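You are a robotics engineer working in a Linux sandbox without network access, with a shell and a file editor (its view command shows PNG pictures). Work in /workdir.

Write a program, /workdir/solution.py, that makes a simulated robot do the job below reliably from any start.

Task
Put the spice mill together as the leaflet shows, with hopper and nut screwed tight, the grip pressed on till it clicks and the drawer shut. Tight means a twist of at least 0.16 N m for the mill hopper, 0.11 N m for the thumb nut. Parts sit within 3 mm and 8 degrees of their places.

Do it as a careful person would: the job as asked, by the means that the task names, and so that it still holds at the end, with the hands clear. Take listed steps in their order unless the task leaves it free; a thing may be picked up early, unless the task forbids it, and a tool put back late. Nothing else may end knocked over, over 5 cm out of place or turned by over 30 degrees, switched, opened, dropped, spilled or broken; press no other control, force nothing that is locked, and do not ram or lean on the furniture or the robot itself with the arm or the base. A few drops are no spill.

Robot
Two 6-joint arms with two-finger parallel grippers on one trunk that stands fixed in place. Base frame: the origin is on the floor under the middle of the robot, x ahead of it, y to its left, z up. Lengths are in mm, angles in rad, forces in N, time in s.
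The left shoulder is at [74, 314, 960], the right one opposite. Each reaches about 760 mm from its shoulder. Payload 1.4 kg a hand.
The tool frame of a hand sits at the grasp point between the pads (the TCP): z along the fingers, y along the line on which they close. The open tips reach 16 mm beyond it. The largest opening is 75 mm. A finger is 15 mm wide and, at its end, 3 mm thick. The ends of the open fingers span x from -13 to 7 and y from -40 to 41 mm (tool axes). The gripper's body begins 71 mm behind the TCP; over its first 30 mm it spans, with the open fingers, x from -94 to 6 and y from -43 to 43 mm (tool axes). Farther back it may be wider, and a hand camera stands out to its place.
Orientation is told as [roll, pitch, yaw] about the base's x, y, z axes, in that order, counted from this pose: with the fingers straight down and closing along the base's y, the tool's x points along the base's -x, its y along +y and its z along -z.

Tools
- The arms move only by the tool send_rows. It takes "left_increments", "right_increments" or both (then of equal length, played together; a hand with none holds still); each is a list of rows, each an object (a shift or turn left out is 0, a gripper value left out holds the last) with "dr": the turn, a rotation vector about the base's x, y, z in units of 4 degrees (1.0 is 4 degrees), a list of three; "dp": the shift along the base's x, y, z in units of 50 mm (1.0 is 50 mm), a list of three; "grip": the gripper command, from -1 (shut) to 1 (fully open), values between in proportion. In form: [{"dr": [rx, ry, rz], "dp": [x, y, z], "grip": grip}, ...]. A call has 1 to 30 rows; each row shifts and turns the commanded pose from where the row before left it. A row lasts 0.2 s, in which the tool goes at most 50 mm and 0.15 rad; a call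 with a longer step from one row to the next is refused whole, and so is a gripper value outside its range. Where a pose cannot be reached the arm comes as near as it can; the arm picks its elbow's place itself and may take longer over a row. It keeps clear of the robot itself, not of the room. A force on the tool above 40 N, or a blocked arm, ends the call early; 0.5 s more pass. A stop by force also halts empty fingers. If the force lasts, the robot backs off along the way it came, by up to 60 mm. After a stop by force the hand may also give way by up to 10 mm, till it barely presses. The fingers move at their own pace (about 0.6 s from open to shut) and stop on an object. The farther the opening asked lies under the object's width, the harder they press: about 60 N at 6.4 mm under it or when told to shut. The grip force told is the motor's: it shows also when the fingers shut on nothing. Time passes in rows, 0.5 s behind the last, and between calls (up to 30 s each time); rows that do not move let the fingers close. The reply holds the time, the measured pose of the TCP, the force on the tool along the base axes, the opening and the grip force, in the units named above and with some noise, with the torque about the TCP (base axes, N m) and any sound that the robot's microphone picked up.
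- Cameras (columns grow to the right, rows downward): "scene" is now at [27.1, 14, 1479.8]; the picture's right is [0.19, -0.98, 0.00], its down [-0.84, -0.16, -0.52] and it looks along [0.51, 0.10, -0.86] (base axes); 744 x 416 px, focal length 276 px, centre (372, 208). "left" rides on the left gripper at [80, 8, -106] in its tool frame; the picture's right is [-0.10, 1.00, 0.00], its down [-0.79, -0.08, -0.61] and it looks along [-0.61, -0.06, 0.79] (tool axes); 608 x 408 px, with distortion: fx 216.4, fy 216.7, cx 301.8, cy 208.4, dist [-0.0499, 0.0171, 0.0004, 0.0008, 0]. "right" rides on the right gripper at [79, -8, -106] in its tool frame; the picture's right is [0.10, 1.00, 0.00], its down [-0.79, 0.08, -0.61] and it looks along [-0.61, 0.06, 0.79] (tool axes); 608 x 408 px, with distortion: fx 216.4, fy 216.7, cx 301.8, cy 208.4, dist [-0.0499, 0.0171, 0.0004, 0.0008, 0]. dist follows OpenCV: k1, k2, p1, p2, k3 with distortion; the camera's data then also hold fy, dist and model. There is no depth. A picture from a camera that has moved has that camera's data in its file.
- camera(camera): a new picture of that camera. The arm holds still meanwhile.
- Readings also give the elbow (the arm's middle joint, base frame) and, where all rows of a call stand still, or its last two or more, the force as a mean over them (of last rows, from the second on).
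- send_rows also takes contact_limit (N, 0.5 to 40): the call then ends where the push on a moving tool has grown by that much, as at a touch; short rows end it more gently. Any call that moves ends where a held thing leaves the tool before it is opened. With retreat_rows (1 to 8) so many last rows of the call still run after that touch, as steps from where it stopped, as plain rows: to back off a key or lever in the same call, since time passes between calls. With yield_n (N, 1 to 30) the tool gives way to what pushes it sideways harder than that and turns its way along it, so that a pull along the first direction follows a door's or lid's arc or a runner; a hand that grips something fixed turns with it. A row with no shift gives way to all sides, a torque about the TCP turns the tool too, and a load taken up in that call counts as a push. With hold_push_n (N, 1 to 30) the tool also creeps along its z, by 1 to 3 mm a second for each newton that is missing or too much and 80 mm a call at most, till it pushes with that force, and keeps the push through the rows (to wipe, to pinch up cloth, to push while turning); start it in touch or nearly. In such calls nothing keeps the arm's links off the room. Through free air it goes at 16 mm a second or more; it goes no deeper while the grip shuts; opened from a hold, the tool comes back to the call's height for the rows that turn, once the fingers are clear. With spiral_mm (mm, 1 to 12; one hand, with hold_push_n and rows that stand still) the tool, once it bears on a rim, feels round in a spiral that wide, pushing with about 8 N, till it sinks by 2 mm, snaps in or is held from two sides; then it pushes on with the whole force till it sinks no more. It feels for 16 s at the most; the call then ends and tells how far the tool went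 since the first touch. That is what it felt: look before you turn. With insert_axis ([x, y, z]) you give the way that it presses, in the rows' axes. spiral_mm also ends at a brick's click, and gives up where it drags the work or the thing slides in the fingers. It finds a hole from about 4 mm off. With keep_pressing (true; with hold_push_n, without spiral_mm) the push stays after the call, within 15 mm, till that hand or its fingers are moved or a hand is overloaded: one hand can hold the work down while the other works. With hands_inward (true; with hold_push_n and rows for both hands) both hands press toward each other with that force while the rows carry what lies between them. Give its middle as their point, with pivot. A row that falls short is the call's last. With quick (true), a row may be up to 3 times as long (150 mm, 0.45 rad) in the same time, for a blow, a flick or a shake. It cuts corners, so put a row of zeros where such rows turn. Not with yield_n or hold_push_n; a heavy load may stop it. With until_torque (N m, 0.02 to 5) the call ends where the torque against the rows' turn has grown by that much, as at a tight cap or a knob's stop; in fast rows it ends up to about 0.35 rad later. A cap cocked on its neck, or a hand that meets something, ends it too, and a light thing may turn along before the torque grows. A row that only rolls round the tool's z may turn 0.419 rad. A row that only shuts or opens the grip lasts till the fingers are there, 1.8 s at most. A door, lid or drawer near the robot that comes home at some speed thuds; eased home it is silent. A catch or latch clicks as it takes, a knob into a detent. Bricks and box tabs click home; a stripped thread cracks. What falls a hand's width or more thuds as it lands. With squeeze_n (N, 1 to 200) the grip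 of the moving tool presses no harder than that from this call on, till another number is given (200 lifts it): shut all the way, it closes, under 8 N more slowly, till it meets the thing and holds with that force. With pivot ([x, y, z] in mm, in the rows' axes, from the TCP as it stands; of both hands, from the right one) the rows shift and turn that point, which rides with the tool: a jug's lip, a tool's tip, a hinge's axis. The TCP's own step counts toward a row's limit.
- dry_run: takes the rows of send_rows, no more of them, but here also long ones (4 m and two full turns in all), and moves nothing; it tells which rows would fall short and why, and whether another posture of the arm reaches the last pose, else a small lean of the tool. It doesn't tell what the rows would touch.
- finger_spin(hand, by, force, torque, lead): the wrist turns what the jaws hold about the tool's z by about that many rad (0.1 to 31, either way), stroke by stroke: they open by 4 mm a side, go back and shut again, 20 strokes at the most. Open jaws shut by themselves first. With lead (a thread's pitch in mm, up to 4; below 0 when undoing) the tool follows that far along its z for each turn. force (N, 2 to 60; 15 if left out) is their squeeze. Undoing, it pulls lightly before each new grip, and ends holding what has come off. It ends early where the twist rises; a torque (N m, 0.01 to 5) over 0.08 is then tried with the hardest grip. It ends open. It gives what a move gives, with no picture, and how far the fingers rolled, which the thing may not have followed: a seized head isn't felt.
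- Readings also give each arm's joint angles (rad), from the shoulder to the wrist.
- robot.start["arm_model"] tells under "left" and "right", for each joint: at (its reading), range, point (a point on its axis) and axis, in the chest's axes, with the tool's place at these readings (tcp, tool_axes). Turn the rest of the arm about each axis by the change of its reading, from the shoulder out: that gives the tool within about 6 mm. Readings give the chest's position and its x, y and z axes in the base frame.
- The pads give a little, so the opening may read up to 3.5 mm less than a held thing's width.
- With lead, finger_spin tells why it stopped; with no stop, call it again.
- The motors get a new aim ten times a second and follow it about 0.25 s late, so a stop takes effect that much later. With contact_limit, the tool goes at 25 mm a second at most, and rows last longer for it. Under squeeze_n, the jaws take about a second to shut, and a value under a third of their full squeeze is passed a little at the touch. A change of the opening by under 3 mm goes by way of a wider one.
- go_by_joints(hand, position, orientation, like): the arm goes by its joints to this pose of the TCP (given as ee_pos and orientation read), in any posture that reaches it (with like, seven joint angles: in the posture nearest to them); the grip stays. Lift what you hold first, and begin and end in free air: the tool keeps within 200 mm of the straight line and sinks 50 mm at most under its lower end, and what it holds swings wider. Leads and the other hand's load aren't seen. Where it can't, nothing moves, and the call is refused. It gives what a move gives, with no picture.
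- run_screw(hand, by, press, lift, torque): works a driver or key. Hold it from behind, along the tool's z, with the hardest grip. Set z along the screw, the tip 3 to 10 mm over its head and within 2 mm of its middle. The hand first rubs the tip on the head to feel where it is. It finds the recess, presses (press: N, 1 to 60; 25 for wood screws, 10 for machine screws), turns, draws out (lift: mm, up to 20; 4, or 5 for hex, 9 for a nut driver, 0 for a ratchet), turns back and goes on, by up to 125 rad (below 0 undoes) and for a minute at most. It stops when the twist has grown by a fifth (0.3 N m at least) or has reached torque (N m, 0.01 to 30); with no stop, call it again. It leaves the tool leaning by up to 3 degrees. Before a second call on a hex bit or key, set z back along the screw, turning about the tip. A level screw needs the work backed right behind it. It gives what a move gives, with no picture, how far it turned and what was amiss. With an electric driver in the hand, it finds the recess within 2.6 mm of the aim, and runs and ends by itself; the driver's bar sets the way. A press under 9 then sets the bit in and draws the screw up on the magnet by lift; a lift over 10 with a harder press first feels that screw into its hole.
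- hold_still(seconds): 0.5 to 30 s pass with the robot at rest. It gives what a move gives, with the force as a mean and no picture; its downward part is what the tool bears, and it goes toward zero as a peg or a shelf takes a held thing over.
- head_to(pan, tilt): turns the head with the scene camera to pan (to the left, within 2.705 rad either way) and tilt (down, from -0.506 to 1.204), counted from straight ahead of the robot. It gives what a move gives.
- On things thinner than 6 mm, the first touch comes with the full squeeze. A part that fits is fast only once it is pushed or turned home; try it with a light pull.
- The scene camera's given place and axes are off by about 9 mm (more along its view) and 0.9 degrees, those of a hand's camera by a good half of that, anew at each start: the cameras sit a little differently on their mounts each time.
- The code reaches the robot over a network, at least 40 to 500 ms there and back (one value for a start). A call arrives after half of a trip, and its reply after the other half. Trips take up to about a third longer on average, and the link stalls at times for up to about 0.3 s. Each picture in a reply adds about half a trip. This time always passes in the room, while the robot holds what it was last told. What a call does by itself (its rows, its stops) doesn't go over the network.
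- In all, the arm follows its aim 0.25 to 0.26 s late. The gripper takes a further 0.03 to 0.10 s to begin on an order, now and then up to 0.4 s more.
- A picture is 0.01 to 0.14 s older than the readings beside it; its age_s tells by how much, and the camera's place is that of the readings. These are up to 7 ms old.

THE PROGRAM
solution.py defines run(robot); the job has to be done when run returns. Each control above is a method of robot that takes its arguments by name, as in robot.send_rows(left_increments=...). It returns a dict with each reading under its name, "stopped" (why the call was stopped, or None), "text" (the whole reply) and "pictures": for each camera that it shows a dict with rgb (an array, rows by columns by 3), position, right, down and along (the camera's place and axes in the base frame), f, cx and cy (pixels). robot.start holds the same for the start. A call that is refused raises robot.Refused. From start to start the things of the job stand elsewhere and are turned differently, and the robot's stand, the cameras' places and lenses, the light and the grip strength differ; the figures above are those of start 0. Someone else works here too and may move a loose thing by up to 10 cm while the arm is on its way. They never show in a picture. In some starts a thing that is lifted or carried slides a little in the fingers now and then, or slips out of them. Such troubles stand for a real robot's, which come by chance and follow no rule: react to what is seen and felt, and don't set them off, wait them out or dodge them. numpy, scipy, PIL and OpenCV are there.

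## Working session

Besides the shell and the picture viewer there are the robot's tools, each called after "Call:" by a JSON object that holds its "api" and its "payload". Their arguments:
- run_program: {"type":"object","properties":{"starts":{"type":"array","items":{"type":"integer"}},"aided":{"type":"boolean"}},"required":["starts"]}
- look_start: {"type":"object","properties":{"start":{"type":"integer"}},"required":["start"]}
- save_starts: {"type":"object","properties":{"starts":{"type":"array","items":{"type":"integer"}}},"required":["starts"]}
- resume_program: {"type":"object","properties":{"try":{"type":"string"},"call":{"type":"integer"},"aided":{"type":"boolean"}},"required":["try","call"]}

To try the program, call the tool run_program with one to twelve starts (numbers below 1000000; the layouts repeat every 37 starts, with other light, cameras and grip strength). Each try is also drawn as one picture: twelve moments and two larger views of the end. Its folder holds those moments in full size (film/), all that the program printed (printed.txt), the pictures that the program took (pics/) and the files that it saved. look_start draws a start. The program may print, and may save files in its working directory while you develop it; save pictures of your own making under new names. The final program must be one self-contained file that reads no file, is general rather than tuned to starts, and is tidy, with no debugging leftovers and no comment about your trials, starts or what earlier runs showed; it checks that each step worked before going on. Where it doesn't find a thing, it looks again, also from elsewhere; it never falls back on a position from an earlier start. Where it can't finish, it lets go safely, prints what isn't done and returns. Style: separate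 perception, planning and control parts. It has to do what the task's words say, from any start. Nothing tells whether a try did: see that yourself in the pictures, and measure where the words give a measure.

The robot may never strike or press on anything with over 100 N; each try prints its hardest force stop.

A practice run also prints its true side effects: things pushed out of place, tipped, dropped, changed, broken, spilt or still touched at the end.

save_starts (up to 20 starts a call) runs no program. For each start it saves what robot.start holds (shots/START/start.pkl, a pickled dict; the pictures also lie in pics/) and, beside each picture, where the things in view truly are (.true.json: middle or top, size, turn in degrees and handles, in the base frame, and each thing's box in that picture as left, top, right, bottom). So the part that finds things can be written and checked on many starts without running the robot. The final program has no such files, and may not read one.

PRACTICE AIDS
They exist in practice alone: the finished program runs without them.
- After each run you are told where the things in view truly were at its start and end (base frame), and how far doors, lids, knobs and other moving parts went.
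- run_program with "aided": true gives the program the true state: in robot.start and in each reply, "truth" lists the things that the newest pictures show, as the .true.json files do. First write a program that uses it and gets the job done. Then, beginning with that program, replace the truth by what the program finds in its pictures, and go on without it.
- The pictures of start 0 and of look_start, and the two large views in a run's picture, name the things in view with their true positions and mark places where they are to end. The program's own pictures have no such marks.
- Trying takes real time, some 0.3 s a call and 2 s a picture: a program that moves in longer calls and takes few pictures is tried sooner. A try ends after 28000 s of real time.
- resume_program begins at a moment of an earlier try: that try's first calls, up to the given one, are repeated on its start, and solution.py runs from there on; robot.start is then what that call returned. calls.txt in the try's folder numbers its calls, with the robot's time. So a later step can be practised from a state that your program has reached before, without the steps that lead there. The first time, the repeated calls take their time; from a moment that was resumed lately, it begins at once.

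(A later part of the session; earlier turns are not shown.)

```bash
cd /workdir; cat src/p5_control.py; cat src/p2_models.py
```

```text
# ======================================================================================
# Control
# ======================================================================================

SIDES = {"left": 1, "right": -1}
SHOULDER_PLACE = np.array([60, 300, 0])
SQUEEZE = 55


class Setback(Exception):
    """A step went wrong, and can be tried again after a new look."""


class Impasse(Exception):
    """The job can't be carried on."""


class Arm:
    """Moves one arm to true poses, making up for the sag and friction of its joints."""
    FRICTION = np.radians([0.12, 0.27, 0.25, 0.22, 0.18, 0.2])
    MOST_SAG = np.radians([0.8, 1.5, 2.5, 1.6, 1.0, 1.0])
    MOST_LAG = 40.0

    def __init__(self, body, name):
        self.body, self.name = body, name
        start = body.robot.start
        base = np.array(start["chest position"]) + SHOULDER_PLACE * [1, SIDES[name], 1]
        self.command = self.read_pose
        self.kin = Kinematics(base, inv(self.command) @ camera_frame(start["pictures"][name]))
        self.sag = self.bare_sag = self.trend = np.zeros(6)
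        self.part = self.grasp = self.width = None

    def reading(self, key):
        return self.body.readings[f"{self.name}_{key}"]

    @property
    def read_pose(self):
        return pose(self.reading("ee_pos"),
                    Rotation.from_euler("xyz", self.reading("orientation")).as_matrix() @ DOWN)

    @property
    def pose(self):
        return self.kin.true_pose(self.read_pose)

    @property
    def q(self):
        return self.kin.inverse(self.pose)

    @property
    def aimed_q(self):
        return self.kin.inverse(self.kin.true_pose(self.command))

    @property
    def gap(self):
        return self.reading("finger_gap")

    @property
    def twist(self):
        """The torque about the vertical that resists a clockwise turn."""
        return self.reading("torque")[2]

    @property
    def held_pose(self):
        return self.pose @ inv(self.grasp)

    def balls(self):
        return self.kin.balls(self.q, self.gap)

    def load(self):
        return NO_LOAD if self.part is None else apply(inv(self.grasp), self.part.shape.skin(15))

    def send(self, rows, **options):
        """Plays rows; gives the reason if the robot stopped early."""
        for first in range(0, len(rows), 30):
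            reply = self.body.robot.send_rows(**{f"{self.name}_increments": rows[first:first + 30]},
                                              **options)
            self.body.take(reply)
            if reply["stopped"]:
                self.command = self.read_pose
                return reply["stopped"]
        return None

    def follow(self, postures, pace=35, finish=(), **options):
        """Commands a run of postures.  A stop that was not asked for is a setback."""
        rows, targets = [], [self.kin.aim_for(self.kin.forward(q)) for q in postures]
        if not np.isfinite(targets).all():
            raise Setback("a pose is out of reach")
        for q, target in zip(postures, targets):
            self.trend = np.clip(self.trend + (q - self.aimed_q) / self.FRICTION / 1.4, -1, 1)
            step = step_between(self.command, target, self.command[:3, 3])
            count = int(max(norm(step[:3]) / pace, norm(step[3:]) / 0.145)) + 1
            rows += [{"dp": (step[:3] / 50 / count).tolist(),
                      "dr": (np.degrees(step[3:]) / 4 / count).tolist()}] * count
            self.command = target
        stopped = self.send(rows + list(finish), **options)
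        if self.part and self.gap < self.width / 2:
            name, self.part, self.sag = self.part.name, None, self.bare_sag
            raise Setback(f"the {name} slipped out of the fingers")
        if stopped and not ("until_torque" in options and "torque" in stopped):
            raise Setback(f"the {self.name} arm stopped: {stopped}")
        if norm((self.read_pose - self.command)[:3, 3]) > self.MOST_LAG:
            self.follow([self.q])
            raise Setback(f"the {self.name} arm is held up")
        return stopped

    def swing_to(self, goal):
        """Moves all joints evenly to a posture."""
        start = self.aimed_q
        count = int(max(norm((goal - start) * JOINT_LEVERS) / 36, abs(goal - start).max() / 0.11)) + 1
        self.follow(np.linspace(start, goal, count + 1)[1:], 45)
        self.learn_sag()

    def learn_sag(self, gain=0.5):
        """Notes how far the joints trail their command; holds only while the tool is free."""
        trailing = self.aimed_q - self.q - self.FRICTION * self.trend
        self.sag = np.clip(self.sag + gain * (trailing - self.sag), -self.MOST_SAG, self.MOST_SAG)

    def glide(self, *frames, pace=14, **options):
        """Takes the tool through poses on straight lines, leading each joint by its friction."""
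        postures, here, way = [], self.q, self.trend
        for goal in self.kin.inverse(np.array(frames)):
            moving = abs(goal - here) * JOINT_LEVERS > 0.35
            here, way = goal, np.where(moving, np.sign(goal - here), way)
            postures.append(goal + self.sag + self.FRICTION * way)
        return self.follow(postures, pace, **options)

    def settle(self, frame, within=1.0):
        """Brings the tool onto a pose in free air; its height counts for less."""
        for _ in range(3):
            self.glide(frame)
            if norm((self.pose - frame)[:3, 3]) > 14:
                self.follow([self.q + self.sag])
                raise Setback(f"something is in the {self.name} hand's way")
            self.learn_sag()
            if norm((self.pose - frame)[:3, 3] * [1, 1, 0.4]) < within:
                break

    @staticmethod
    def grip_row(gap):
        return {"grip": float(np.clip(gap / 37.5 - 1, -1, 1))}

    def open(self, gap):
        if abs(gap - self.gap) > 1.5:
            self.send([self.grip_row(gap)])

    def close_on(self, part, grasp, width):
        """Shuts the fingers on a part, and checks that they meet something of its width."""
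        self.send([self.grip_row(0)], squeeze_n=SQUEEZE)
        if not width - 3.5 < self.gap < width + 2.5:
            raise Setback(f"the fingers shut to {self.gap} mm on the {part.name}")
        self.part, self.grasp, self.width, self.bare_sag = part, grasp, width, self.sag

    def release(self, spare=7.0):
        """Stops pressing on the held part, and opens the fingers this far off it."""
        self.part, self.sag = None, self.bare_sag
        self.follow([self.q + self.sag], finish=[{}, self.grip_row(self.width + 2 * spare)])


class Screwing:
    """Turns the part in a hand clockwise about an upright line, stroke by stroke.  The hand's
    angle counts from the pose `start`, and keeps between `low` and `high`."""
    FAST, SLOW, PRESS, FEEL = 0.14, 0.05, 4.0, 0.12

    def __init__(self, arm, start, centre, low, high, progress):
        self.arm, self.part, self.thread, self.progress = arm, arm.part, arm.part.thread, progress
        self.start, self.centre, self.low, self.high = start, centre, low, high
        self.angle, self.before, self.on_ramp = 0.0, progress[arm.part], False
        arm.sag = arm.bare_sag

    @property
    def turned(self):
        return self.progress[self.part]

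    def poses(self, angles, press, turning=True):
        turned = self.turned + turning * (self.angle - angles)
        sunk = (np.minimum(turned, self.thread.angle) - min(self.before, self.thread.angle)) / self.thread.angle
        return shifted(revolved(self.start, angles, self.centre), -(sunk * self.thread.length + press)[:, None] * Z)

    def advance(self, angles, press, **options):
        stopped = self.arm.glide(*self.poses(np.array(angles), press), pace=40, **options)
        angle = angles[-1]
        if stopped:
            angle = rotvec(self.arm.pose @ inv(self.start))[2]
        self.progress[self.part] += self.angle - angle
        self.angle = angle
        return stopped

    def stroke(self):
        """Turns as far as the hand can, and feels its way where the twist rises; True once tight."""
        while self.angle > self.low + 0.02:
            if self.on_ramp:
                if self.tighten():
                    return True
                continue
            fast = self.thread.angle - 1.5 - self.turned
            end, pace = (max(self.low, self.angle - fast), self.FAST) if fast > 0.2 else (self.low, self.SLOW)
            angles = np.linspace(self.angle, end, int((self.angle - end) / pace) + 2)[1:]
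            self.on_ramp = bool(self.advance(angles, self.PRESS, until_torque=self.FEEL))
            spy.log("  stroke %.2f h %.1f M %.2f %s" % (self.turned / 2 / np.pi, (self.arm.pose - self.start)[2, 3], self.arm.twist, "STOP" * self.on_ramp), 1 if self.on_ramp else 2)  #dev
        return False

    def tighten(self):
        """Goes on in small steps for as long as the part resists; True once it is tight."""
        twists = []
        while self.on_ramp and self.angle > self.low + 0.02:
            self.advance([self.angle - self.thread.step], 2.0)
            twists.append(self.arm.twist)
            spy.log("  tighten %.2f lag %.1f" % (self.arm.twist, np.degrees(rotvec(self.arm.pose @ inv(revolved(self.start, self.angle, self.centre)))[2])), 2)  #dev
            if twists[-1] > self.thread.twist and (twists[-1] > 1.4 * self.thread.twist or self.holds_twist()):
                spy.log("TIGHT %.2f turns %s" % (self.turned / 2 / np.pi, twists))  #dev
                return True
            self.on_ramp = len(twists) < 3 or np.mean(twists[-3:]) > 0.075
        spy.log("  felt %s" % twists)  #dev
        return False

    def holds_twist(self):
        """A single reading is noisy, so a high one is checked by more of them."""
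        twists = []
        for _ in range(2):
            self.arm.send([{}])
            twists.append(self.arm.twist)
        spy.log("  holds %s" % twists, 2)  #dev
        return np.mean(twists) > self.thread.twist - 0.02

    def take_back(self):
        """Lets go, goes back to the start of a stroke, and takes hold again."""
        arm = self.arm
        arm.release(6.5)
        angles = np.linspace(self.angle, self.high, int((self.high - self.angle) / self.FAST) + 2)[1:]
        frames = self.poses(angles, 0, turning=False)
        arm.glide(*frames, pace=40)
        arm.learn_sag(0.3)
        if norm((arm.pose - frames[-1])[:3, 3]) > 2.5:
            arm.settle(frames[-1], 1.5)
        self.angle = self.high
        arm.close_on(self.part, arm.grasp, arm.width)

    def run(self):
        """Tells whether the part got tight within a few turns more than its thread has."""
        while not self.stroke():
            if self.turned > max(self.before, self.thread.angle) + 5 * np.pi:
                return False
            self.take_back()
        return True


class Body:
    """The robot: its arms, its cameras and its latest readings."""

    def __init__(self, robot):
        self.robot, self.readings, self.sounds = robot, robot.start, []
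        self.arms = {name: Arm(self, name) for name in SIDES}
        self.calibration, self.whites = None, {}

    def take(self, reply):
        self.readings = reply
        self.sounds.append(str(reply.get("heard")))
        spy.reply(self, reply)  #dev

    def heard(self, sound, calls):
        """Whether this sound was picked up in the last so many calls."""
        return any(sound in heard for heard in self.sounds[-calls:])

    def other(self, arm):
        return next(other for other in self.arms.values() if other is not arm)

    def turn_head(self, pan, tilt):
        self.take(self.robot.head_to(pan=pan, tilt=tilt))

    def look(self, camera):
        """A new picture, placed by the calibration and with the robot's own parts marked."""
        reply = self.robot.camera(camera=camera)
        spy.picture(self, camera, reply)  #dev
        view = View(reply["pictures"][camera])
        return self.place(view, camera) if self.calibration else view

    def place(self, view, camera):
        view.frame, view.balls = self.calibration.camera(camera, view.given), np.zeros((0, 4))
        for name, arm in self.arms.items():
            if name == camera:
                view.own_hand = [(hand_shape(round(arm.gap)), inv(arm.kin.mount))]
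            else:
                centres, radii = arm.balls()
                margin = np.clip(0.15 * norm(centres - arm.pose[:3, 3], axis=1), 6, 15)
                view.balls = np.vstack([view.balls, np.c_[apply(inv(view.frame), centres), radii + margin]])
        view.balance(self.calibration.places["board"], self.whites.get(camera))
        self.whites[camera] = view.white
        spy.view(self, camera, view)  #dev
        return view


# ======================================================================================
# Models of the things and of the robot
# ======================================================================================

TABLE_TOP, BOARD_TOP = 740.0, 752.0
UNKNOWN, CREAM, SLATE, BLACK, REDWOOD, BEECH, BRASS, RED, IRON, STEEL = range(10)

BOARD = Shape(box((-170, 170), (-320, 320), (-0.1, 0), CREAM))
FURNITURE = Shape(box((-170, 170), (-320, 320), (-40, 0), CREAM),
                  box((-900, 900), (-1500, 1500), (-300, -12), SLATE))
# Lowest and highest x and y of the part of the table that things can lie on, from the board.
TABLE = np.array([[-210.0, -475.0], [240.0, 560.0]])
BLOCK = Shape(box((-22.2, 22.2), (-22.2, 22.2), (0, 14), BEECH))
BLOCK_ON_BOARD, BLOCK_FLOOR = pose([90, 160, 0]), 6.0
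LEAFLET = Shape(Hull([[x + 0.25 * z, y, z] for x in (200, 400) for y in (-250, 250)
                      for z in (-12, 280)], UNKNOWN))

# The case stands on its origin, under the mill's axis; the drawer goes in along its y.
CASE = Shape(box((-69.6, 69.6), (-74.6, 64.6), (0.8, 12.1), BLACK),
             box((-52, -29.4), (-52, 52), (12.1, 66.5), REDWOOD),
             box((29.4, 52), (-52, 52), (12.1, 66.5), REDWOOD),
             box((-29.4, 29.4), (-52, 52), (52, 66.5), REDWOOD),
             box((-29.4, 29.4), (39, 52), (12.1, 52), REDWOOD),
             box((-58, 58), (-58, 58), (66.5, 76.2), REDWOOD),
             Lathe([(3.4, 76.2), (24.75, 76.2), (24.75, 88), (21.75, 88), (21.75, 76.5),
                    (3.4, 76.5)], BLACK))
DRAWER = Shape(box((-28.2, -24.2), (0, 88), (0, 38.5), BEECH),
               box((24.2, 28.2), (0, 88), (0, 38.5), BEECH),
               box((-24.2, 24.2), (0, 4), (0, 38.5), BEECH),
               box((-24.2, 24.2), (84, 88), (0, 38.5), BEECH),
               box((-24.2, 24.2), (4, 84), (0, 4), BEECH),
               box((-29, 29), (-8, 0), (0, 44), REDWOOD),
               Lathe([(0, 0), (4, 0), (4, 8), (9, 11), (9, 17), (6, 21), (0, 21)], BRASS,
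                     pose([0, -8, 22.6], about(0, np.pi / 2))))
RING = Shape(Lathe([(14.2, 0), (21, 0), (21, 24), (17.4, 24)], IRON))
SPINDLE = Shape(Lathe([(0, 0), (3, 0), (3, 8), (14, 8), (14, 11.8), (7.1, 27.7), (5.08, 27.7),
                       (5.08, 88.3), (3.7, 88.3), (3.7, 102), (2.9, 102), (2.9, 113), (0, 113)],
                      STEEL))
HOPPER = Shape(Lathe([(25, 0), (29, 0), (29, 50), (26, 50), (26, 31), (18, 25), (18, 11.5),
                      (25, 11.5)], BRASS))
COVER = Shape(Lathe([(5.5, 0), (25, 0), (25, 4), (29, 4), (29, 7.7), (10.65, 10.2), (10.65, 21),
                     (5.5, 21)], BLACK))
COLLAR = Shape(Lathe([(5.45, 0), (14.7, 0), (14.7, 10.8), (5.45, 10.8)], RED))
CRANK_REACH, CRANK_DROOP = 70.0, 0.09
CRANK = Shape(Lathe([(4, 0), (11, 0), (11, 14), (4, 14)], BLACK),
              box((9, 62), (-5.6, 5.6), (0.8, 9.3), BLACK),
              Lathe([(0, 0.3), (10, 0.3), (10, 10.2), (0, 10.2)], BLACK, pose(CRANK_REACH * X)),
              Lathe([(0, 10.2), (3.9, 10.2), (3.9, 27.5), (0, 27.5)], STEEL, pose(CRANK_REACH * X)))
NUT = Shape(Lathe([(3.5, 0), (12, 0), (12, 13.3), (9.2, 18.5), (0, 21.3), (0, 10), (3.5, 10)], BRASS))
GRIP = Shape(Lathe([(4, 0), (8.9, 0), (8.9, 20), (14, 24), (14, 34), (8.3, 39), (0, 39), (0, 18),
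                    (4, 18)], BEECH))


@dataclass(eq=False)
class Hold:
    """A way to pinch a part: the point between the pads, and how far beyond the TCP it lies."""
    point: tuple
    width: float
    depth: float
    spins: tuple = (0.0,)
    cost: float = 0.0


@dataclass(eq=False)
class Thread:
    """A right-hand thread, the twist (N m) that it is tightened to, and in what steps (rad)."""
    length: float
    lead: float
    twist: float
    step: float

    @property
    def angle(self):
        return 2 * np.pi * self.length / self.lead


@dataclass(eq=False)
class Part:
    """A loose part.  `seat` is its place in the case's frame, and from `entry` above that on it
    is guided.  `rolls` are the turns about its x in which it can also lie."""
    name: str
    shape: Shape
    seat: np.ndarray
    entry: float
    holds: tuple
    rolls: tuple
    is_round: bool = True
    thread: Thread = None


ALONG, ACROSS = (0.0, np.pi), (np.pi / 2, -np.pi / 2)
SIDE, HEAD = np.pi / 2, np.pi
drawer = Part("drawer", DRAWER, pose([0, -52, 12.3]), 80,
              (Hold((0, 10, 26), 56.4, 6, ACROSS), Hold((0, 28, 26), 56.4, 6, ACROSS, 0.3),
               Hold((0, 48, 26), 56.4, 6, ACROSS, 0.4), Hold((0, 72, 26), 56.4, 6, ACROSS, 1.0),
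               Hold((0, -2, 38), 12, 11, ALONG, 2.0), Hold((0, 86, 30), 4, 8, ALONG, 2.5)),
              (SIDE, -SIDE, HEAD), False)
ring = Part("ring burr", RING, pose(76.3 * Z), 12,
            (Hold((0, 0, 20), 42, 11), Hold((0, 0, 12), 42, 10, cost=0.8)), (SIDE, HEAD))
spindle = Part("spindle", SPINDLE, pose(68.3 * Z), 32,
               (Hold((0, 0, 70), 10.2, 4), Hold((0, 0, 50), 10.2, 10, cost=0.8)), (1.68,))
hopper = Part("hopper", HOPPER, pose(77 * Z), 104, (Hold((0, 0, 38), 58, 4),), (SIDE, HEAD),
              thread=Thread(5, 2.5, 0.36, 0.028))
cover = Part("cover", COVER, pose(122.5 * Z), 59,
             (Hold((0, 0, 18), 21.3, 11), Hold((0, 0, 6.5), 58, 11, cost=2.0)), (2.5,))
collar = Part("collar", COLLAR, pose(143.3 * Z), 38, (Hold((0, 0, 8), 29.4, 11),), (SIDE,))
crank = Part("crank", CRANK, pose(156.3 * Z), 25,
             (Hold((24, 0, 8), 11.2, 11, ALONG), Hold((42, 0, 8), 11.2, 11, ALONG, 0.4),
              Hold((0, 0, 9), 20.4, 11, tuple(np.radians([-157.5, -22.5, 22.5, 157.5])), 0.6),
              Hold((CRANK_REACH, 0, 20), 7.8, 11, ACROSS, 1.8)),
             (-2.2, 2.2), False)
nut = Part("thumb nut", NUT, pose(170 * Z), 12, (Hold((0, 0, 10), 23.2, 11),), (SIDE, HEAD),
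           thread=Thread(6, 1.0, 0.23, 0.07))
grip = Part("grip", GRIP, pose([CRANK_REACH, 0, 164]), 20, (Hold((0, 0, 29), 28, 7),), (1.36, HEAD))
KNOB = tuple(Hold((0, -24, 22.6), 18, 11, tuple(np.add(ACROSS, skew)), 2 * abs(skew))
             for skew in (0, -0.3, 0.3))
PARTS = (drawer, ring, spindle, hopper, cover, collar, crank, nut, grip)

# A finger's outline at five heights: z, x of its front, x of its back, inner face, thickness.
FINGER = [(16, 5.7, -4.3, 0, 3), (6, 5.7, -13.5, -0.2, 4.55), (-16, 7.9, -32.3, 0.8, 7.4),
          (-44, 6.3, -58.2, 2.7, 21.1), (-60, 6, -94, 2.7, 24)]
# Balls (x, y, z, radius) that cover one finger, from its inner face, and the rest of the hand.
FINGER_BALLS = np.array([
    (-2.5, 1.5, 14, 2), (4, 1.5, 14, 2), (-11, 2, 6, 2.5), (-4, 2, 6, 2.5), (3.5, 2, 6, 2.5),
    (-20, 3, -5, 3), (-8, 3, -5, 3), (4, 3, -5, 3), (-29, 4, -16, 4), (-12, 4, -16, 4),
    (4, 4, -16, 4), (-41, 6, -30, 5), (-20, 7, -30, 6), (0, 8, -30, 7), (-54, 7, -44, 6),
    (-28, 10, -44, 9), (-4, 12, -44, 11), (-86, 6, -60, 10), (-60, 10, -60, 12),
    (-32, 12, -60, 14), (-8, 14, -60, 14)])
HAND_BALLS = np.array(
    [(x, y, -92, 23) for x in (-72, -44, -16) for y in (-22, 22)]
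    + [(-44, 0, -125, 42), (-44, 0, -166, 42), (25, 0, -125, 18), (55, 0, -128, 18)]
    + [(x, y, z, 16) for x, z in ((79, -121), (94, -109)) for y in (-15, 15)])


@functools.cache
def fingers(gap, levels=4, spare=0):
    """Both fingers in the tool frame, optionally grown by a spare margin."""
    solids = []
    for side in (-1, 1):
        outlines = [[(x, side * (gap / 2 + y), z + spare)
                     for x, y in ((front + spare, inner - spare), (back - spare, inner - spare),
                                  (front + spare, thick + spare), (back - spare, 3 + spare))]
                    for z, front, back, inner, thick in FINGER[:levels]]
        solids += [Hull(a + b, BLACK) for a, b in zip(outlines, outlines[1:])]
    return Shape(*solids)


@functools.cache
def hand_shape(gap):
    """All that the hand may hide from its own camera."""
    return Shape(*fingers(gap, 5, 0.7).solids, box((-96, 8), (-55, 55), (-170, -58), BLACK))


def hand_balls(gap):
    finger = FINGER_BALLS + [0, gap / 2, 0, 0]
    return np.vstack([finger, finger * [1, -1, 1, 1], HAND_BALLS])


DOWN = np.diag([-1.0, 1, -1])
SHOULDER, UPPER_ARM, FOREARM, WRIST_LINK = 20.0, 264.0, np.array([245.0, 0, 60]), 74.0
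WRIST_TO_TCP = np.array([44, 0, 166.27])
JOINT_LOW = np.array([-2.5, -1.536, 0.5, -1.536, -1.536, -2.059])
JOINT_HIGH = np.array([2.5, 2.059, 3.054, 1.536, 1.536, 2.059])
JOINT_LEVERS = np.array([450, 450, 350, 240, 170, 100])


def tool(position, yaw=0.0, pitch=0.0, roll=0.0):
    """Tool poses; with pitch the fingers lean from straight down toward the heading yaw."""
    return pose(position, about(2, yaw) @ about(1, -np.asarray(pitch)) @ about(0, roll) @ DOWN)


class Kinematics:
    """One arm as it is read, and the errors by which it truly lies elsewhere."""

    # Spread of the errors: six joint offsets, the shoulder's sag, and a shift of the whole arm.
    SPREAD = np.array([0.012, 0.012, 0.015, 0.04, 0.035, 0.045, 0.007, 8, 8, 8])

    def __init__(self, given_base, given_mount):
        self.given_base, self.given_mount = given_base, given_mount
        self.mount, self.errors = given_mount, np.zeros(len(self.SPREAD))

    @property
    def base(self):
        return self.given_base + self.errors[7:]

    def chain(self, q):
        """Tool poses and the places of elbow and wrist motor, for stacks of joint angles."""
        pan, shoulder, elbow, bend, tilt, roll = np.moveaxis(q, -1, 0)
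        plane = about(2, pan)
        at_elbow = self.base + plane @ X * SHOULDER + plane @ about(1, shoulder) @ Z * UPPER_ARM
        at_motor = at_elbow + plane @ about(1, shoulder + elbow - np.pi / 2) @ FOREARM
        link = plane @ about(1, shoulder + elbow + bend - np.pi)
        rotation = link @ about(0, tilt) @ about(2, roll) @ DOWN
        position = at_motor - link @ Z * WRIST_LINK + rotation @ WRIST_TO_TCP
        return pose(position, rotation), at_elbow, at_motor

    def forward(self, q):
        return self.chain(q)[0]

    def inverse(self, frames):
        """Joint angles for stacks of tool poses; NaN where the arm is too short."""
        rotation = frames[..., :3, :3]
        wrist = frames[..., :3, 3] - rotation @ WRIST_TO_TCP - self.base
        pan = np.arctan2(wrist[..., 1], wrist[..., 0])
        rest = about(2, -pan) @ rotation @ DOWN
        lean = np.arctan2(rest[..., 0, 2], rest[..., 2, 2])
        tilt = -np.arcsin(np.clip(rest[..., 1, 2], -1, 1))
        roll = np.arctan2(rest[..., 1, 0], rest[..., 1, 1])
        out = np.hypot(wrist[..., 0], wrist[..., 1]) + WRIST_LINK * np.sin(lean) - SHOULDER
        up = wrist[..., 2] + WRIST_LINK * np.cos(lean)
        fore = norm(FOREARM)
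        with np.errstate(invalid="ignore"):
            fold = np.arccos((out ** 2 + up ** 2 - UPPER_ARM ** 2 - fore ** 2) / (2 * UPPER_ARM * fore))
        shoulder = np.arctan2(out, up) - np.arctan2(fore * np.sin(fold), UPPER_ARM + fore * np.cos(fold))
        elbow = fold + np.arctan2(FOREARM[2], FOREARM[0])
        return np.stack([pan, shoulder, elbow, lean + np.pi - shoulder - elbow, tilt, roll], -1)

    def deviation(self, q):
        return self.errors[:6] + self.errors[6] * np.sin(q[..., 1:2]) * np.eye(6)[1]

    def true_pose(self, read):
        q = self.inverse(shifted(read, self.errors[7:]))
        return self.forward(q + self.deviation(q))

    def aim_for(self, true):
        """The pose to command so that the tool truly comes to this one."""
        q = self.inverse(true)
        return shifted(self.forward(q - self.deviation(q)), -self.errors[7:])

    def slack(self, q):
        """How far true joint angles are from the nearest limit; negative beyond it."""
        read = q - self.deviation(q)
        slack = np.minimum(np.minimum(read - JOINT_LOW, JOINT_HIGH - read).min(-1), q[..., 2] - 0.45)
        return np.nan_to_num(slack, nan=-1.0)

    def balls(self, q, gap):
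        """Centres and radii of the balls that cover hand and forearm."""
        frames, elbow, motor = self.chain(q)
        hand = hand_balls(gap)
        arm = np.stack([elbow + share * (motor - elbow) for share in (0, 0.3, 0.55, 0.8, 1)], -2)
        return np.concatenate([apply(frames, hand[:, :3]), arm], -2), np.r_[hand[:, 3], [48] * 5]
```

```bash
cd /workdir; cat src/p4_planning.py
```

```text
# ======================================================================================
# Planning
# ======================================================================================

HOVER = 45.0
TURN_STEP = np.pi / 12
TURNS = np.arange(-12, 12) * TURN_STEP
EASY_PITCH = 0.55
REGRASP_COST = 3.0
NO_LOAD = np.zeros((0, 3))
CHANCE = np.random.default_rng(0)
# The robot's own stand: its plate, its mast, and the feet of the two arms.
STAND = Shape(box((-300, 173), (-480, 480), (0, 843), UNKNOWN),
              box((-300, 50), (-60, 60), (843, 1600), UNKNOWN),
              *(box((-20, 130), (y - 65, y + 65), (843, 1010), UNKNOWN) for y in (-300, 300)))
DRAWER_LANE = Shape(box((-60, 60), (-200, -52), (-20, 80), UNKNOWN))
# The drawer goes in with one corner first.  The middle of its rear end against the opening:
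# how far in, how far aside and how far up it is, and the drawer's turn.
DRAWER_WAY = np.array([(-14, 4, -1, 0.17), (-1, 4, -1, 0.17), (1, -6, -1, 0.17), (4, -5, -1, 0.08),
                       (6, -4, -1, 0), (12, -2, -1, 0), (24, 0, 0, 0), (36, 0, 0, 0), (50, 0, 0, 0)])


class World:
    """Where the things are: loose parts as fits, mounted ones as poses in the case's frame.
    `screwed` holds the angle by which each threaded part has been turned on."""

    def __init__(self):
        self.board = self.case = None
        self.loose, self.mounted, self.screwed = {}, {}, {}
        self.crank_turn = 0.0

    def things(self, *without, case=None):
        """Shapes and poses of all things but these; `case` moves the mill elsewhere."""
        case = self.case if case is None else case
        fixed = [] if self.board is None else [(LEAFLET, self.board),
                                               (BLOCK, self.board @ BLOCK_ON_BOARD)]
        fixed += [] if case is None or CASE in without else [(CASE, case)]
        placed = {part: fit.frame for part, fit in self.loose.items()}
        placed.update({part: case @ seat for part, seat in self.mounted.items()})
        return fixed + [(part.shape, frame) for part, frame in placed.items() if part not in without]

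    def knows(self, part):
        return part in self.loose or part in self.mounted

    def mill(self):
        """The case with the parts that are fast in it as one shape, and what it is made of."""
        parts = [part for part in (drawer, ring, hopper, cover, collar)
                 if part in self.mounted and norm(self.mounted[part][:3, 3] - part.seat[:3, 3]) < 1]
        return Shape(*CASE.solids, *(solid.placed(self.mounted[part]) for part in parts
                                     for solid in part.shape.solids)), [CASE] + parts

    def seat(self, part):
        return spun(self.crank_turn) @ part.seat if part in (crank, grip) else part.seat

    def on_thread(self, part):
        """The pose in the case's frame to which a part has been screwed down."""
        left = max(0.0, 1 - self.screwed[part] / part.thread.angle)
        return shifted(part.seat, left * part.thread.length * Z)

    def in_lane(self, shape, frames):
        points = apply(inv(self.case) @ frames, shape.skin(15))
        return (DRAWER_LANE.distance(points.reshape(-1, 3), 1) < 0).reshape(points.shape[:-1]).any(-1)


class Space:
    """The room that an arm has among the things and the balls that cover the other arm.
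    `whim` adds chance to the costs, so that a plan that has failed is not made again."""
    MARGIN = 22.0

    def __init__(self, kin, board, things, other_arm, whim=0.0):
        self.kin, self.board, self.things, self.other_arm, self.whim = kin, board, things, other_arm, whim

    def clearances(self, q, gap, load=NO_LOAD):
        """For a stack of postures: how far arm and load are from the table, and from all else.
        Balls far from the fingertips count as larger, as their place is less sure."""
        centres, radii = self.kin.balls(q, gap)
        tips = self.kin.forward(q)
        radii = radii + 0.035 * np.clip(norm(centres[0] - tips[0, :3, 3], axis=1) - 40, 0, 200)
        centres = np.concatenate([apply(tips, load), centres], 1)
        radii = np.r_[np.zeros(len(load)), radii]
        points, sizes = centres.reshape(-1, 3), np.tile(radii, len(q))

        def from_thing(shape, frame):
            gaps = shape.distance(apply(inv(frame), points), sizes + self.MARGIN) - sizes
            return gaps.reshape(len(q), -1)

        free = from_thing(STAND, np.eye(4))[:, :-5].min(1)
        for thing in self.things:
            free = np.minimum(free, from_thing(*thing).min(1))
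        others, other_radii = self.other_arm
        near = norm(tips[:, None, :3, 3] - others, axis=2).min(1) < 380
        if near.any():
            gaps = cdist(centres[near].reshape(-1, 3), others) - other_radii - 8
            free[near] = np.minimum(free[near], (gaps.min(1).reshape(-1, len(radii)) - radii).min(1))
        floor = np.full(len(q), np.inf) if self.board is None else from_thing(FURNITURE, self.board).min(1)
        return floor, np.minimum(free, self.MARGIN)

    def costs(self, frames, gap):
        """How awkward each tool pose is; infinite where it can't be taken."""
        q = self.kin.inverse(frames.reshape(-1, 4, 4))
        slack, costs = self.kin.slack(q), np.full(len(q), np.inf)
        reached = np.flatnonzero(slack > 0.04)
        for batch in np.array_split(reached, len(reached) // 400 + 1) if len(reached) else ():
            floor, free = self.clearances(q[batch], gap)
            awkward = 3 * np.exp(-abs(free) / 3) + 2 * np.exp(-slack[batch] / 0.1) + 0.1 * q[batch, 5] ** 2
            costs[batch] = np.where((floor > -0.5) & (free > 1), awkward, np.inf)
        costs += self.whim * (CHANCE.random() + CHANCE.random(len(costs)) / 2)
        return costs.reshape(frames.shape[:-2])

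    def route(self, start, goal, gap, load=NO_LOAD):
        """Postures that lead to the goal by straight moves of the joints, or None."""
        ends = np.array([start, goal])
        at_ends = np.minimum(*self.clearances(ends, gap, load)) - 1.5
        shares = np.linspace(0, 1, 31)[1:, None]

        def legs(a, b):
            """Length of each leg and how much too close it comes to anything."""
            q = (a[:, None] + shares * (b - a)[:, None]).reshape(-1, 6)
            free, away = np.minimum(*self.clearances(q, gap, load)), norm(q[:, None] - ends, axis=2)
            wanted, least = (np.minimum((at_ends + growth * away).min(1), most)
                             for growth, most in ((40, self.MARGIN - 1), (5, 9)))
            lack = np.where(free < least, np.inf, np.maximum(wanted - free, 0))
            return norm((a - b) * JOINT_LEVERS, axis=-1) + 50 * lack.reshape(-1, len(shares)).max(1)

        direct = norm((start - goal) * JOINT_LEVERS)
        routes = [(legs(ends[:1], ends[1:])[0], [goal])]
        if routes[0][0] > direct + 50:
            stops = self.stops_between(ends, gap, load)
            there, onward = legs(ends[:1], stops), legs(stops, ends[1:])
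            routes.append(((there + onward).min() + 50, [stops[(there + onward).argmin()], goal]))
            if min(cost for cost, _ in routes) > direct + 300:
                firsts, lasts = (np.argsort(costs + 2 * (1050 - self.kin.forward(stops)[:, 2, 3]).clip(0))[:12]
                                 for costs in (there, onward))
                a, b = np.array(list(itertools.product(firsts, lasts))).T
                costs = there[a] + legs(stops[a], stops[b]) + onward[b] + 100
                routes.append((costs.min(), [stops[a[costs.argmin()]], stops[b[costs.argmin()]], goal]))
        cost, postures = min(routes, key=lambda route: route[0])
        return postures if np.isfinite(cost) else None

    def stops_between(self, ends, gap, load):
        """Postures in free air to go by: above both ends, and strewn along the way."""
        above = shifted(self.kin.forward(ends), np.array([25, 50, 80, 120, 170])[:, None, None] * Z)
        chance = np.random.default_rng(0)
        strewn = ends[0] + chance.uniform(-0.2, 1.2, (600, 1)).clip(0, 1) * (ends[1] - ends[0])
        strewn += chance.random((600, 1)) * chance.normal((0, -0.4, 0, 0, 0, 0), (0.2, 0.4, 0.4, 0.4, 0.3, 0.3),
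                                                          (600, 6))
        above, strewn = (q[self.kin.slack(q) > 0.04] for q in (self.kin.inverse(above).reshape(-1, 6), strewn))
        return np.vstack([above, strewn[np.minimum(*self.clearances(strewn, gap, load)) > 15][:90]])

    def free_turn(self, frame, centre, gap):
        """The lowest and highest angle by which the tool can revolve about an upright line."""
        angles = np.radians(np.arange(4, 200, 4))
        return [sign * np.r_[0, angles][np.argmin(np.r_[np.isfinite(
            self.costs(revolved(frame, sign * angles, centre), gap)), False])] for sign in (-1, 1)]


def viewpoints(space, point, ranges):
    """Tool poses from which the hand's camera sees a point, with range, bearing and elevation."""
    options = np.array(list(itertools.product(ranges, np.arange(-1.2, 1.3, 0.3), (0.6, 0.85, 1.1),
                                              (-0.3, 0, 0.3), (-0.2, 0, 0.2))))
    reach, bearing, elevation, aside, roll = options.T
    yaw = bearing + heading(point - space.kin.base)
    eyes = point + reach[:, None] * np.c_[-np.cos(yaw) * np.cos(elevation),
                                          -np.sin(yaw) * np.cos(elevation), np.sin(elevation)]
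    frames = tool(eyes, yaw + aside, np.pi / 2 - elevation - 0.25, roll) @ pose(-space.kin.mount[:3, 3])
    easy = space.costs(frames, 75) < 0.9
    return frames[easy], options[easy]


def lookout(space, point, reach, bearing):
    """The viewpoint nearest to this range and bearing, and how far off that it is."""
    frames, options = viewpoints(space, point, (reach, reach + 50, reach + 100))
    offness = norm((options - [reach, bearing, 1.0, 0, 0]) / [150, 1, 0.5, 0.6, 0.4], axis=1)
    for index in np.argsort(offness):
        eye = apply(frames[index], space.kin.mount[:3, 3])
        line = eye + np.linspace(0, 0.75, 30)[:, None] * (point - eye)
        if all(shape.distance(apply(inv(frame), line), 20).min() > 15
               for shape, frame in space.things if shape in (CASE, LEAFLET)):
            return offness[index], frames[index]
    return np.inf, None


def calibration_views(space, point, count):
    """Viewpoints that together tell most about the errors of the arm's joints."""
    frames, options = viewpoints(space, point, (230, 290, 350))
    q, slopes = space.kin.inverse(frames), []
    for nudge in np.diag(Kinematics.SPREAD[:7]):
        offsets = nudge[:6] + nudge[6] * np.sin(q[:, 1:2]) * np.eye(6)[1]
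        motion = space.kin.forward(q + offsets) @ np.linalg.inv(frames)
        slopes.append(np.c_[apply(motion, point[None])[:, 0] - point,
                            Rotation.from_matrix(motion[:, :3, :3]).as_rotvec() / 0.005])
    slopes += [np.tile(row, (len(q), 1)) for row in np.diag([10, 10, 0, 0, 0, 4])[[0, 1, 5]]]
    slopes = np.stack(slopes, -1)
    gains = slopes.swapaxes(1, 2) @ slopes
    chosen = [norm((options - [290, 0, 0.85, 0, 0]) / [200, 1, 1, 1, 1], axis=1).argmin()]
    while len(chosen) < count:
        chosen.append(np.linalg.slogdet(np.eye(10) + gains[chosen].sum(0) + gains)[1].argmax())
    return frames[chosen[:1] + sorted(chosen[1:], key=lambda index: q[index, 5])]


@dataclass(eq=False)
class Grasp:
    """The tool's pose in a part's frame, and how far the fingers open for it."""
    hold: Hold
    pitch: float
    gap: float
    frame: np.ndarray


@dataclass
class Move:
    """One arm takes a part from one pose to another; `mounts` if that is its way into the mill."""
    part: Part
    arm: str
    grasp: Grasp
    start: np.ndarray
    end: np.ndarray
    mounts: bool
    cost: float


def grasps_of(part, spare, holds=None):
    found = []
    for hold in holds or part.holds:
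        gap = min(75.0, hold.width + 2 * spare)
        balls = hand_balls(gap)
        for spin, pitch in itertools.product(hold.spins, TURNS):
            frame = tool(hold.point, spin, pitch) @ pose(-hold.depth * Z)
            if (part.shape.distance(apply(frame, balls[:, :3]), 60) > balls[:, 3] + 2).all():
                found.append(Grasp(hold, pitch, gap, frame))
    return found


def variants(part, frames):
    """All poses that are the same for this part, along a new last axis of the stack."""
    return frames[..., None, :, :] @ spun(TURNS if part.is_round else np.zeros(1))


def pick_costs(space, grasps, frames, lifts, slant):
    """For each grasp and each pose of a lying part: how awkward it is to take or leave it so."""
    costs = np.full((len(grasps),) + frames.shape[:-2], np.inf)
    for row, grasp in zip(costs, grasps):
        tools = frames @ grasp.frame
        pitch = np.arctan2(-tools[..., 2, 0], -tools[..., 2, 2])
        usable = (pitch > -0.75) & (pitch < 1.1) & (abs(tools[..., 2, 1]) < slant)
        for lift in lifts:
            cost = space.costs(shifted(tools[usable], lift * Z), grasp.gap)
            row[usable] = cost if lift == lifts[0] else np.maximum(row[usable], cost)
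            usable &= np.isfinite(row)
        row += 0.7 * abs(pitch - EASY_PITCH) + 1.5 * abs(tools[..., 2, 1]) + grasp.hold.cost
    return costs


def run_lengths(free):
    """For each entry on a circle of turns: how many free ones lie in a row with it."""
    rolled = [[np.roll(free, way * k, -1) for k in range(free.shape[-1])] for way in (-1, 1)]
    return np.maximum(np.cumprod(rolled, 1).sum((0, 1)) - 1, 0)


def drawer_way(case, side):
    depth, aside, up, turn = DRAWER_WAY.T
    rear = pose(np.c_[-side * aside, depth - 52, drawer.seat[2, 3] + up], about(2, side * turn))
    return case @ rear @ pose(-DRAWER.high[1] * Y)


def drawer_side(case, kin):
    """The drawer is first turned toward the line from the shoulder."""
    return np.sign(wrap(heading(case[:3, 3] - kin.base) - heading(case[:3, 1]), np.pi) + 1e-6)


def mount_costs(space, world, part, grasps):
    """For each grasp: how awkward it is to mount the part with it, and the part's pose for that."""
    if part is drawer:
        way = drawer_way(world.case, drawer_side(world.case, space.kin))
        ends, ways = way[:1], np.array([[shifted(way[0], HOVER * Z), way[0], way[4], way[6]]])
    else:
        seat = world.case @ world.seat(part)
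        ends = seat @ spun(TURNS)
        ways = shifted(ends[:, None], np.array([0, part.entry / 2, part.entry + 30])[:, None] * Z)
    costs = np.array([space.costs(ways @ grasp.frame, grasp.gap).max(1) if abs(grasp.pitch) < 1.4
                      else np.full(len(ways), np.inf) for grasp in grasps])
    if part.thread or part is crank:
        room = run_lengths(np.isfinite(costs))
        costs += np.where(room > 3, 16 / np.maximum(room, 1), np.inf)
    if part is crank:
        costs[:, TURNS != 0] = np.inf
    if part is drawer:
        costs += [[0.8 * np.isinf(space.costs(way[7:] @ grasp.frame, grasp.gap)).sum()] for grasp in grasps]
    costs += np.array([[1.2 * abs(grasp.pitch - EASY_PITCH) + 3 * (grasp.pitch > 1.1)
                        + grasp.hold.cost * (1 + grasp.hold.cost)] for grasp in grasps])
    return costs.min(1), ends[costs.argmin(1)]


def rest_poses(world, part, rolls, avoid=()):
    """Poses on free spots of the board in which a part can be put down."""
    spots = apply(world.board, np.mgrid[-135:140:45, -280:290:40, 0:1].reshape(3, -1).T)
    rotations = np.concatenate([about(2, np.zeros(1) if part.is_round and roll in (0, HEAD) else TURNS)
                                @ about(0, roll) for roll in rolls])
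    shape = part.shape
    offsets = -(rotations @ shape.middle) * [1, 1, 0]
    offsets[:, 2] = -(rotations[:, 2] @ shape.corners.T).min(1)
    frames = pose(spots[:, None] + offsets, rotations).reshape(-1, 4, 4)
    points = apply(frames, shape.skin(15))
    free = (abs(apply(inv(world.board), points)[..., :2]) < BOARD.high[:2] - 12).all((1, 2))
    for other, frame in world.things(part) + list(avoid):
        gaps = other.distance(apply(inv(frame), points[free].reshape(-1, 3)), 30)
        free[free] = gaps.reshape(-1, points.shape[1]).min(1) > 24
    if part is not drawer and drawer not in world.mounted:
        free &= ~world.in_lane(shape, frames)
    frames = frames[free]
    return frames[np.random.default_rng(0).permutation(len(frames))[:500]]


def canonical(part, frame):
    """A round part's pose, spun so that its x is level."""
    return frame @ spun(np.arctan2(-frame[2, 0], frame[2, 1])) if part.is_round else frame


def plan_move(spaces, world, part, lift, mount_spaces=None, avoid=(), spare=9.0):
    """The first move on the easiest way to mount a part, putting it down in between if need be.
    Without `mount_spaces` the part is only to be set aside, clear of `avoid`."""
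    grasps = grasps_of(part, spare)
    starts = variants(part, canonical(part, world.loose[part].frame))
    picks = {arm: pick_costs(space, grasps, starts, (0, 15, lift), 0.75) for arm, space in spaces.items()}
    goals = {arm: mount_costs(space, world, part, grasps) for arm, space in (mount_spaces or {}).items()}

    def best(onward, mounts):
        moves = []
        for arm, (costs, ends) in onward.items():
            totals = picks[arm].min(1) + costs
            index = totals.argmin()
            moves.append(Move(part, arm, grasps[index], starts[picks[arm][index].argmin()],
                              ends[index], mounts, totals[index]))
        return moves

    moves = best(goals, True)
    if min((move.cost for move in moves), default=np.inf) > REGRASP_COST + 2.5:
        rolls = [] if part is spindle else [0]
        tilt = angle_between(starts[0, :3, 2], Z)
        rolls += [part.rolls[0]] * int(tilt > 1) + [SIDE + 0.2] * int(tilt > 2.2)
        rests = variants(part, rest_poses(world, part, rolls, avoid)) if rolls else []
        if len(rests):
            moves += best(via_rests(spaces, grasps, rests, goals, starts[0]), False)
    move = min(moves, key=lambda move: move.cost, default=None)
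    return move if move and np.isfinite(move.cost) else None


def via_rests(spaces, grasps, rests, goals, start):
    """For each arm and grasp: the cost of going on by way of a rest, and the part's pose there."""
    tables = {arm: pick_costs(space, grasps, rests, (0, HOVER), 0.1) for arm, space in spaces.items()}
    least = {arm: table.min(2) for arm, table in tables.items()}
    toll = REGRASP_COST + norm(rests[:, 0, :3, 3] - start[:3, 3], axis=1) / 600
    to_go = {arm: goals[arm][0] if arm in goals else np.full(len(grasps), np.inf) for arm in spaces}
    onward = toll if goals else toll + np.abs(rests[:, 0, 2, 2] - 1)
    for _ in range(3 if goals else 0):
        onward = toll + np.min([(least[arm] + to_go[arm][:, None]).min(0) for arm in spaces], axis=0)
        to_go = {arm: np.minimum(to_go[arm], (least[arm] + onward).min(1)) for arm in spaces}
    found = {}
    for arm, table in tables.items():
        totals = (table + onward[:, None]).reshape(len(grasps), -1)
        found[arm] = totals.min(1), rests.reshape(-1, 4, 4)[totals.argmin(1)]
    return found


def knob_pushes():
    """Ways to set the shut fingers against the end of the drawer's knob."""
    hold, balls = Hold((0, -29, 22.6), 0, 6, cost=2.5), hand_balls(0)
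    for spin, pitch in itertools.product(TURNS[::2], TURNS[12:17]):
        for frame in shifted(tool(hold.point, spin, pitch) @ pose(-hold.depth * Z), -np.arange(12)[:, None] * Y):
            if (DRAWER.distance(apply(frame, balls[:, :3]), 60) > balls[:, 3]).all():
                yield Grasp(hold, pitch, 0, frame)
                break


def plan_shutting(spaces, case, out):
    """The arm and the grasp that best push the drawer in from this far out, and how far out that
    leaves it.  While it would droop, it has to be held."""
    outs = np.linspace(out, 0, 9)
    frames = case @ shifted(drawer.seat, -outs[:, None] * Y)
    frames = np.concatenate([shifted(frames[:1], HOVER * Z), frames])
    grasps = grasps_of(drawer, 8, KNOB + drawer.holds[:1]) + list(knob_pushes() if out < 55 else ())
    best = (np.inf, None, None, None)
    for (arm, space), grasp in itertools.product(spaces.items(), grasps):
        costs = np.maximum.accumulate(space.costs(frames @ grasp.frame, grasp.gap))[3:]
        costs += 0.7 * abs(grasp.pitch - EASY_PITCH) + grasp.hold.cost + 4 * (outs[2:] > 0) + outs[2:] / 10
        best = min(best, (costs.min(), arm, grasp, outs[2:][costs.argmin()]), key=lambda option: option[0])
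    return best[1:]


def plan_steadying(spaces, crank_frame, turner=None):
    """Which arm turns the nut, and the tool pose with which the other one straddles the end of
    the crank meanwhile.  Also gives the number of turn steps that this leaves to the first."""
    best = (0, None, None, None)
    seat = crank_frame @ inv(crank.seat) @ nut.seat @ spun(TURNS)
    turning = np.array([seat @ grasp.frame for grasp in grasps_of(nut, 6) if 0.5 < grasp.pitch < 1.1])
    for (name, space), (helper, helper_space) in itertools.permutations(spaces.items()):
        for turn, pitch in itertools.product(TURNS[9:16], (0.6, 0.9, 1.2)) if helper != turner else ():
            frame = crank_frame @ tool([CRANK_REACH, 0, 5], np.pi + turn, pitch) @ pose(-6 * Z)
            cost = helper_space.costs(np.array([frame, frame @ pose(-HOVER * Z)]), 36).max()
            if np.isfinite(cost):
                balls = helper_space.kin.balls(helper_space.kin.inverse(frame), 24)
                beside = Space(space.kin, space.board, space.things, balls)
                room = run_lengths(np.isfinite(beside.costs(turning, 36))).max()
                best = max(best, (room - cost - abs(turn), name, frame, beside), key=lambda option: option[0])
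    return best


def plan_crank_turn(spaces, world):
    """The crank's direction: as on the leaflet, or the nearest in which the arms can work."""
    ratings = {}
    for turn in sorted(TURNS[::2], key=abs):
        trial = copy.copy(world)
        trial.crank_turn = turn
        frame = world.case @ trial.seat(crank)
        mount = min(mount_costs(space, trial, crank, grasps_of(crank, 9))[0].min() for space in spaces.values())
        beside = {arm: Space(space.kin, space.board, space.things + [(CRANK, frame)], space.other_arm)
                  for arm, space in spaces.items()}
        ratings[turn] = min(plan_steadying(beside, frame)[0] - 7, 4 - mount) if mount < np.inf else -np.inf
        if ratings[turn] > 0:
            break
    return max(ratings, key=ratings.get)
```

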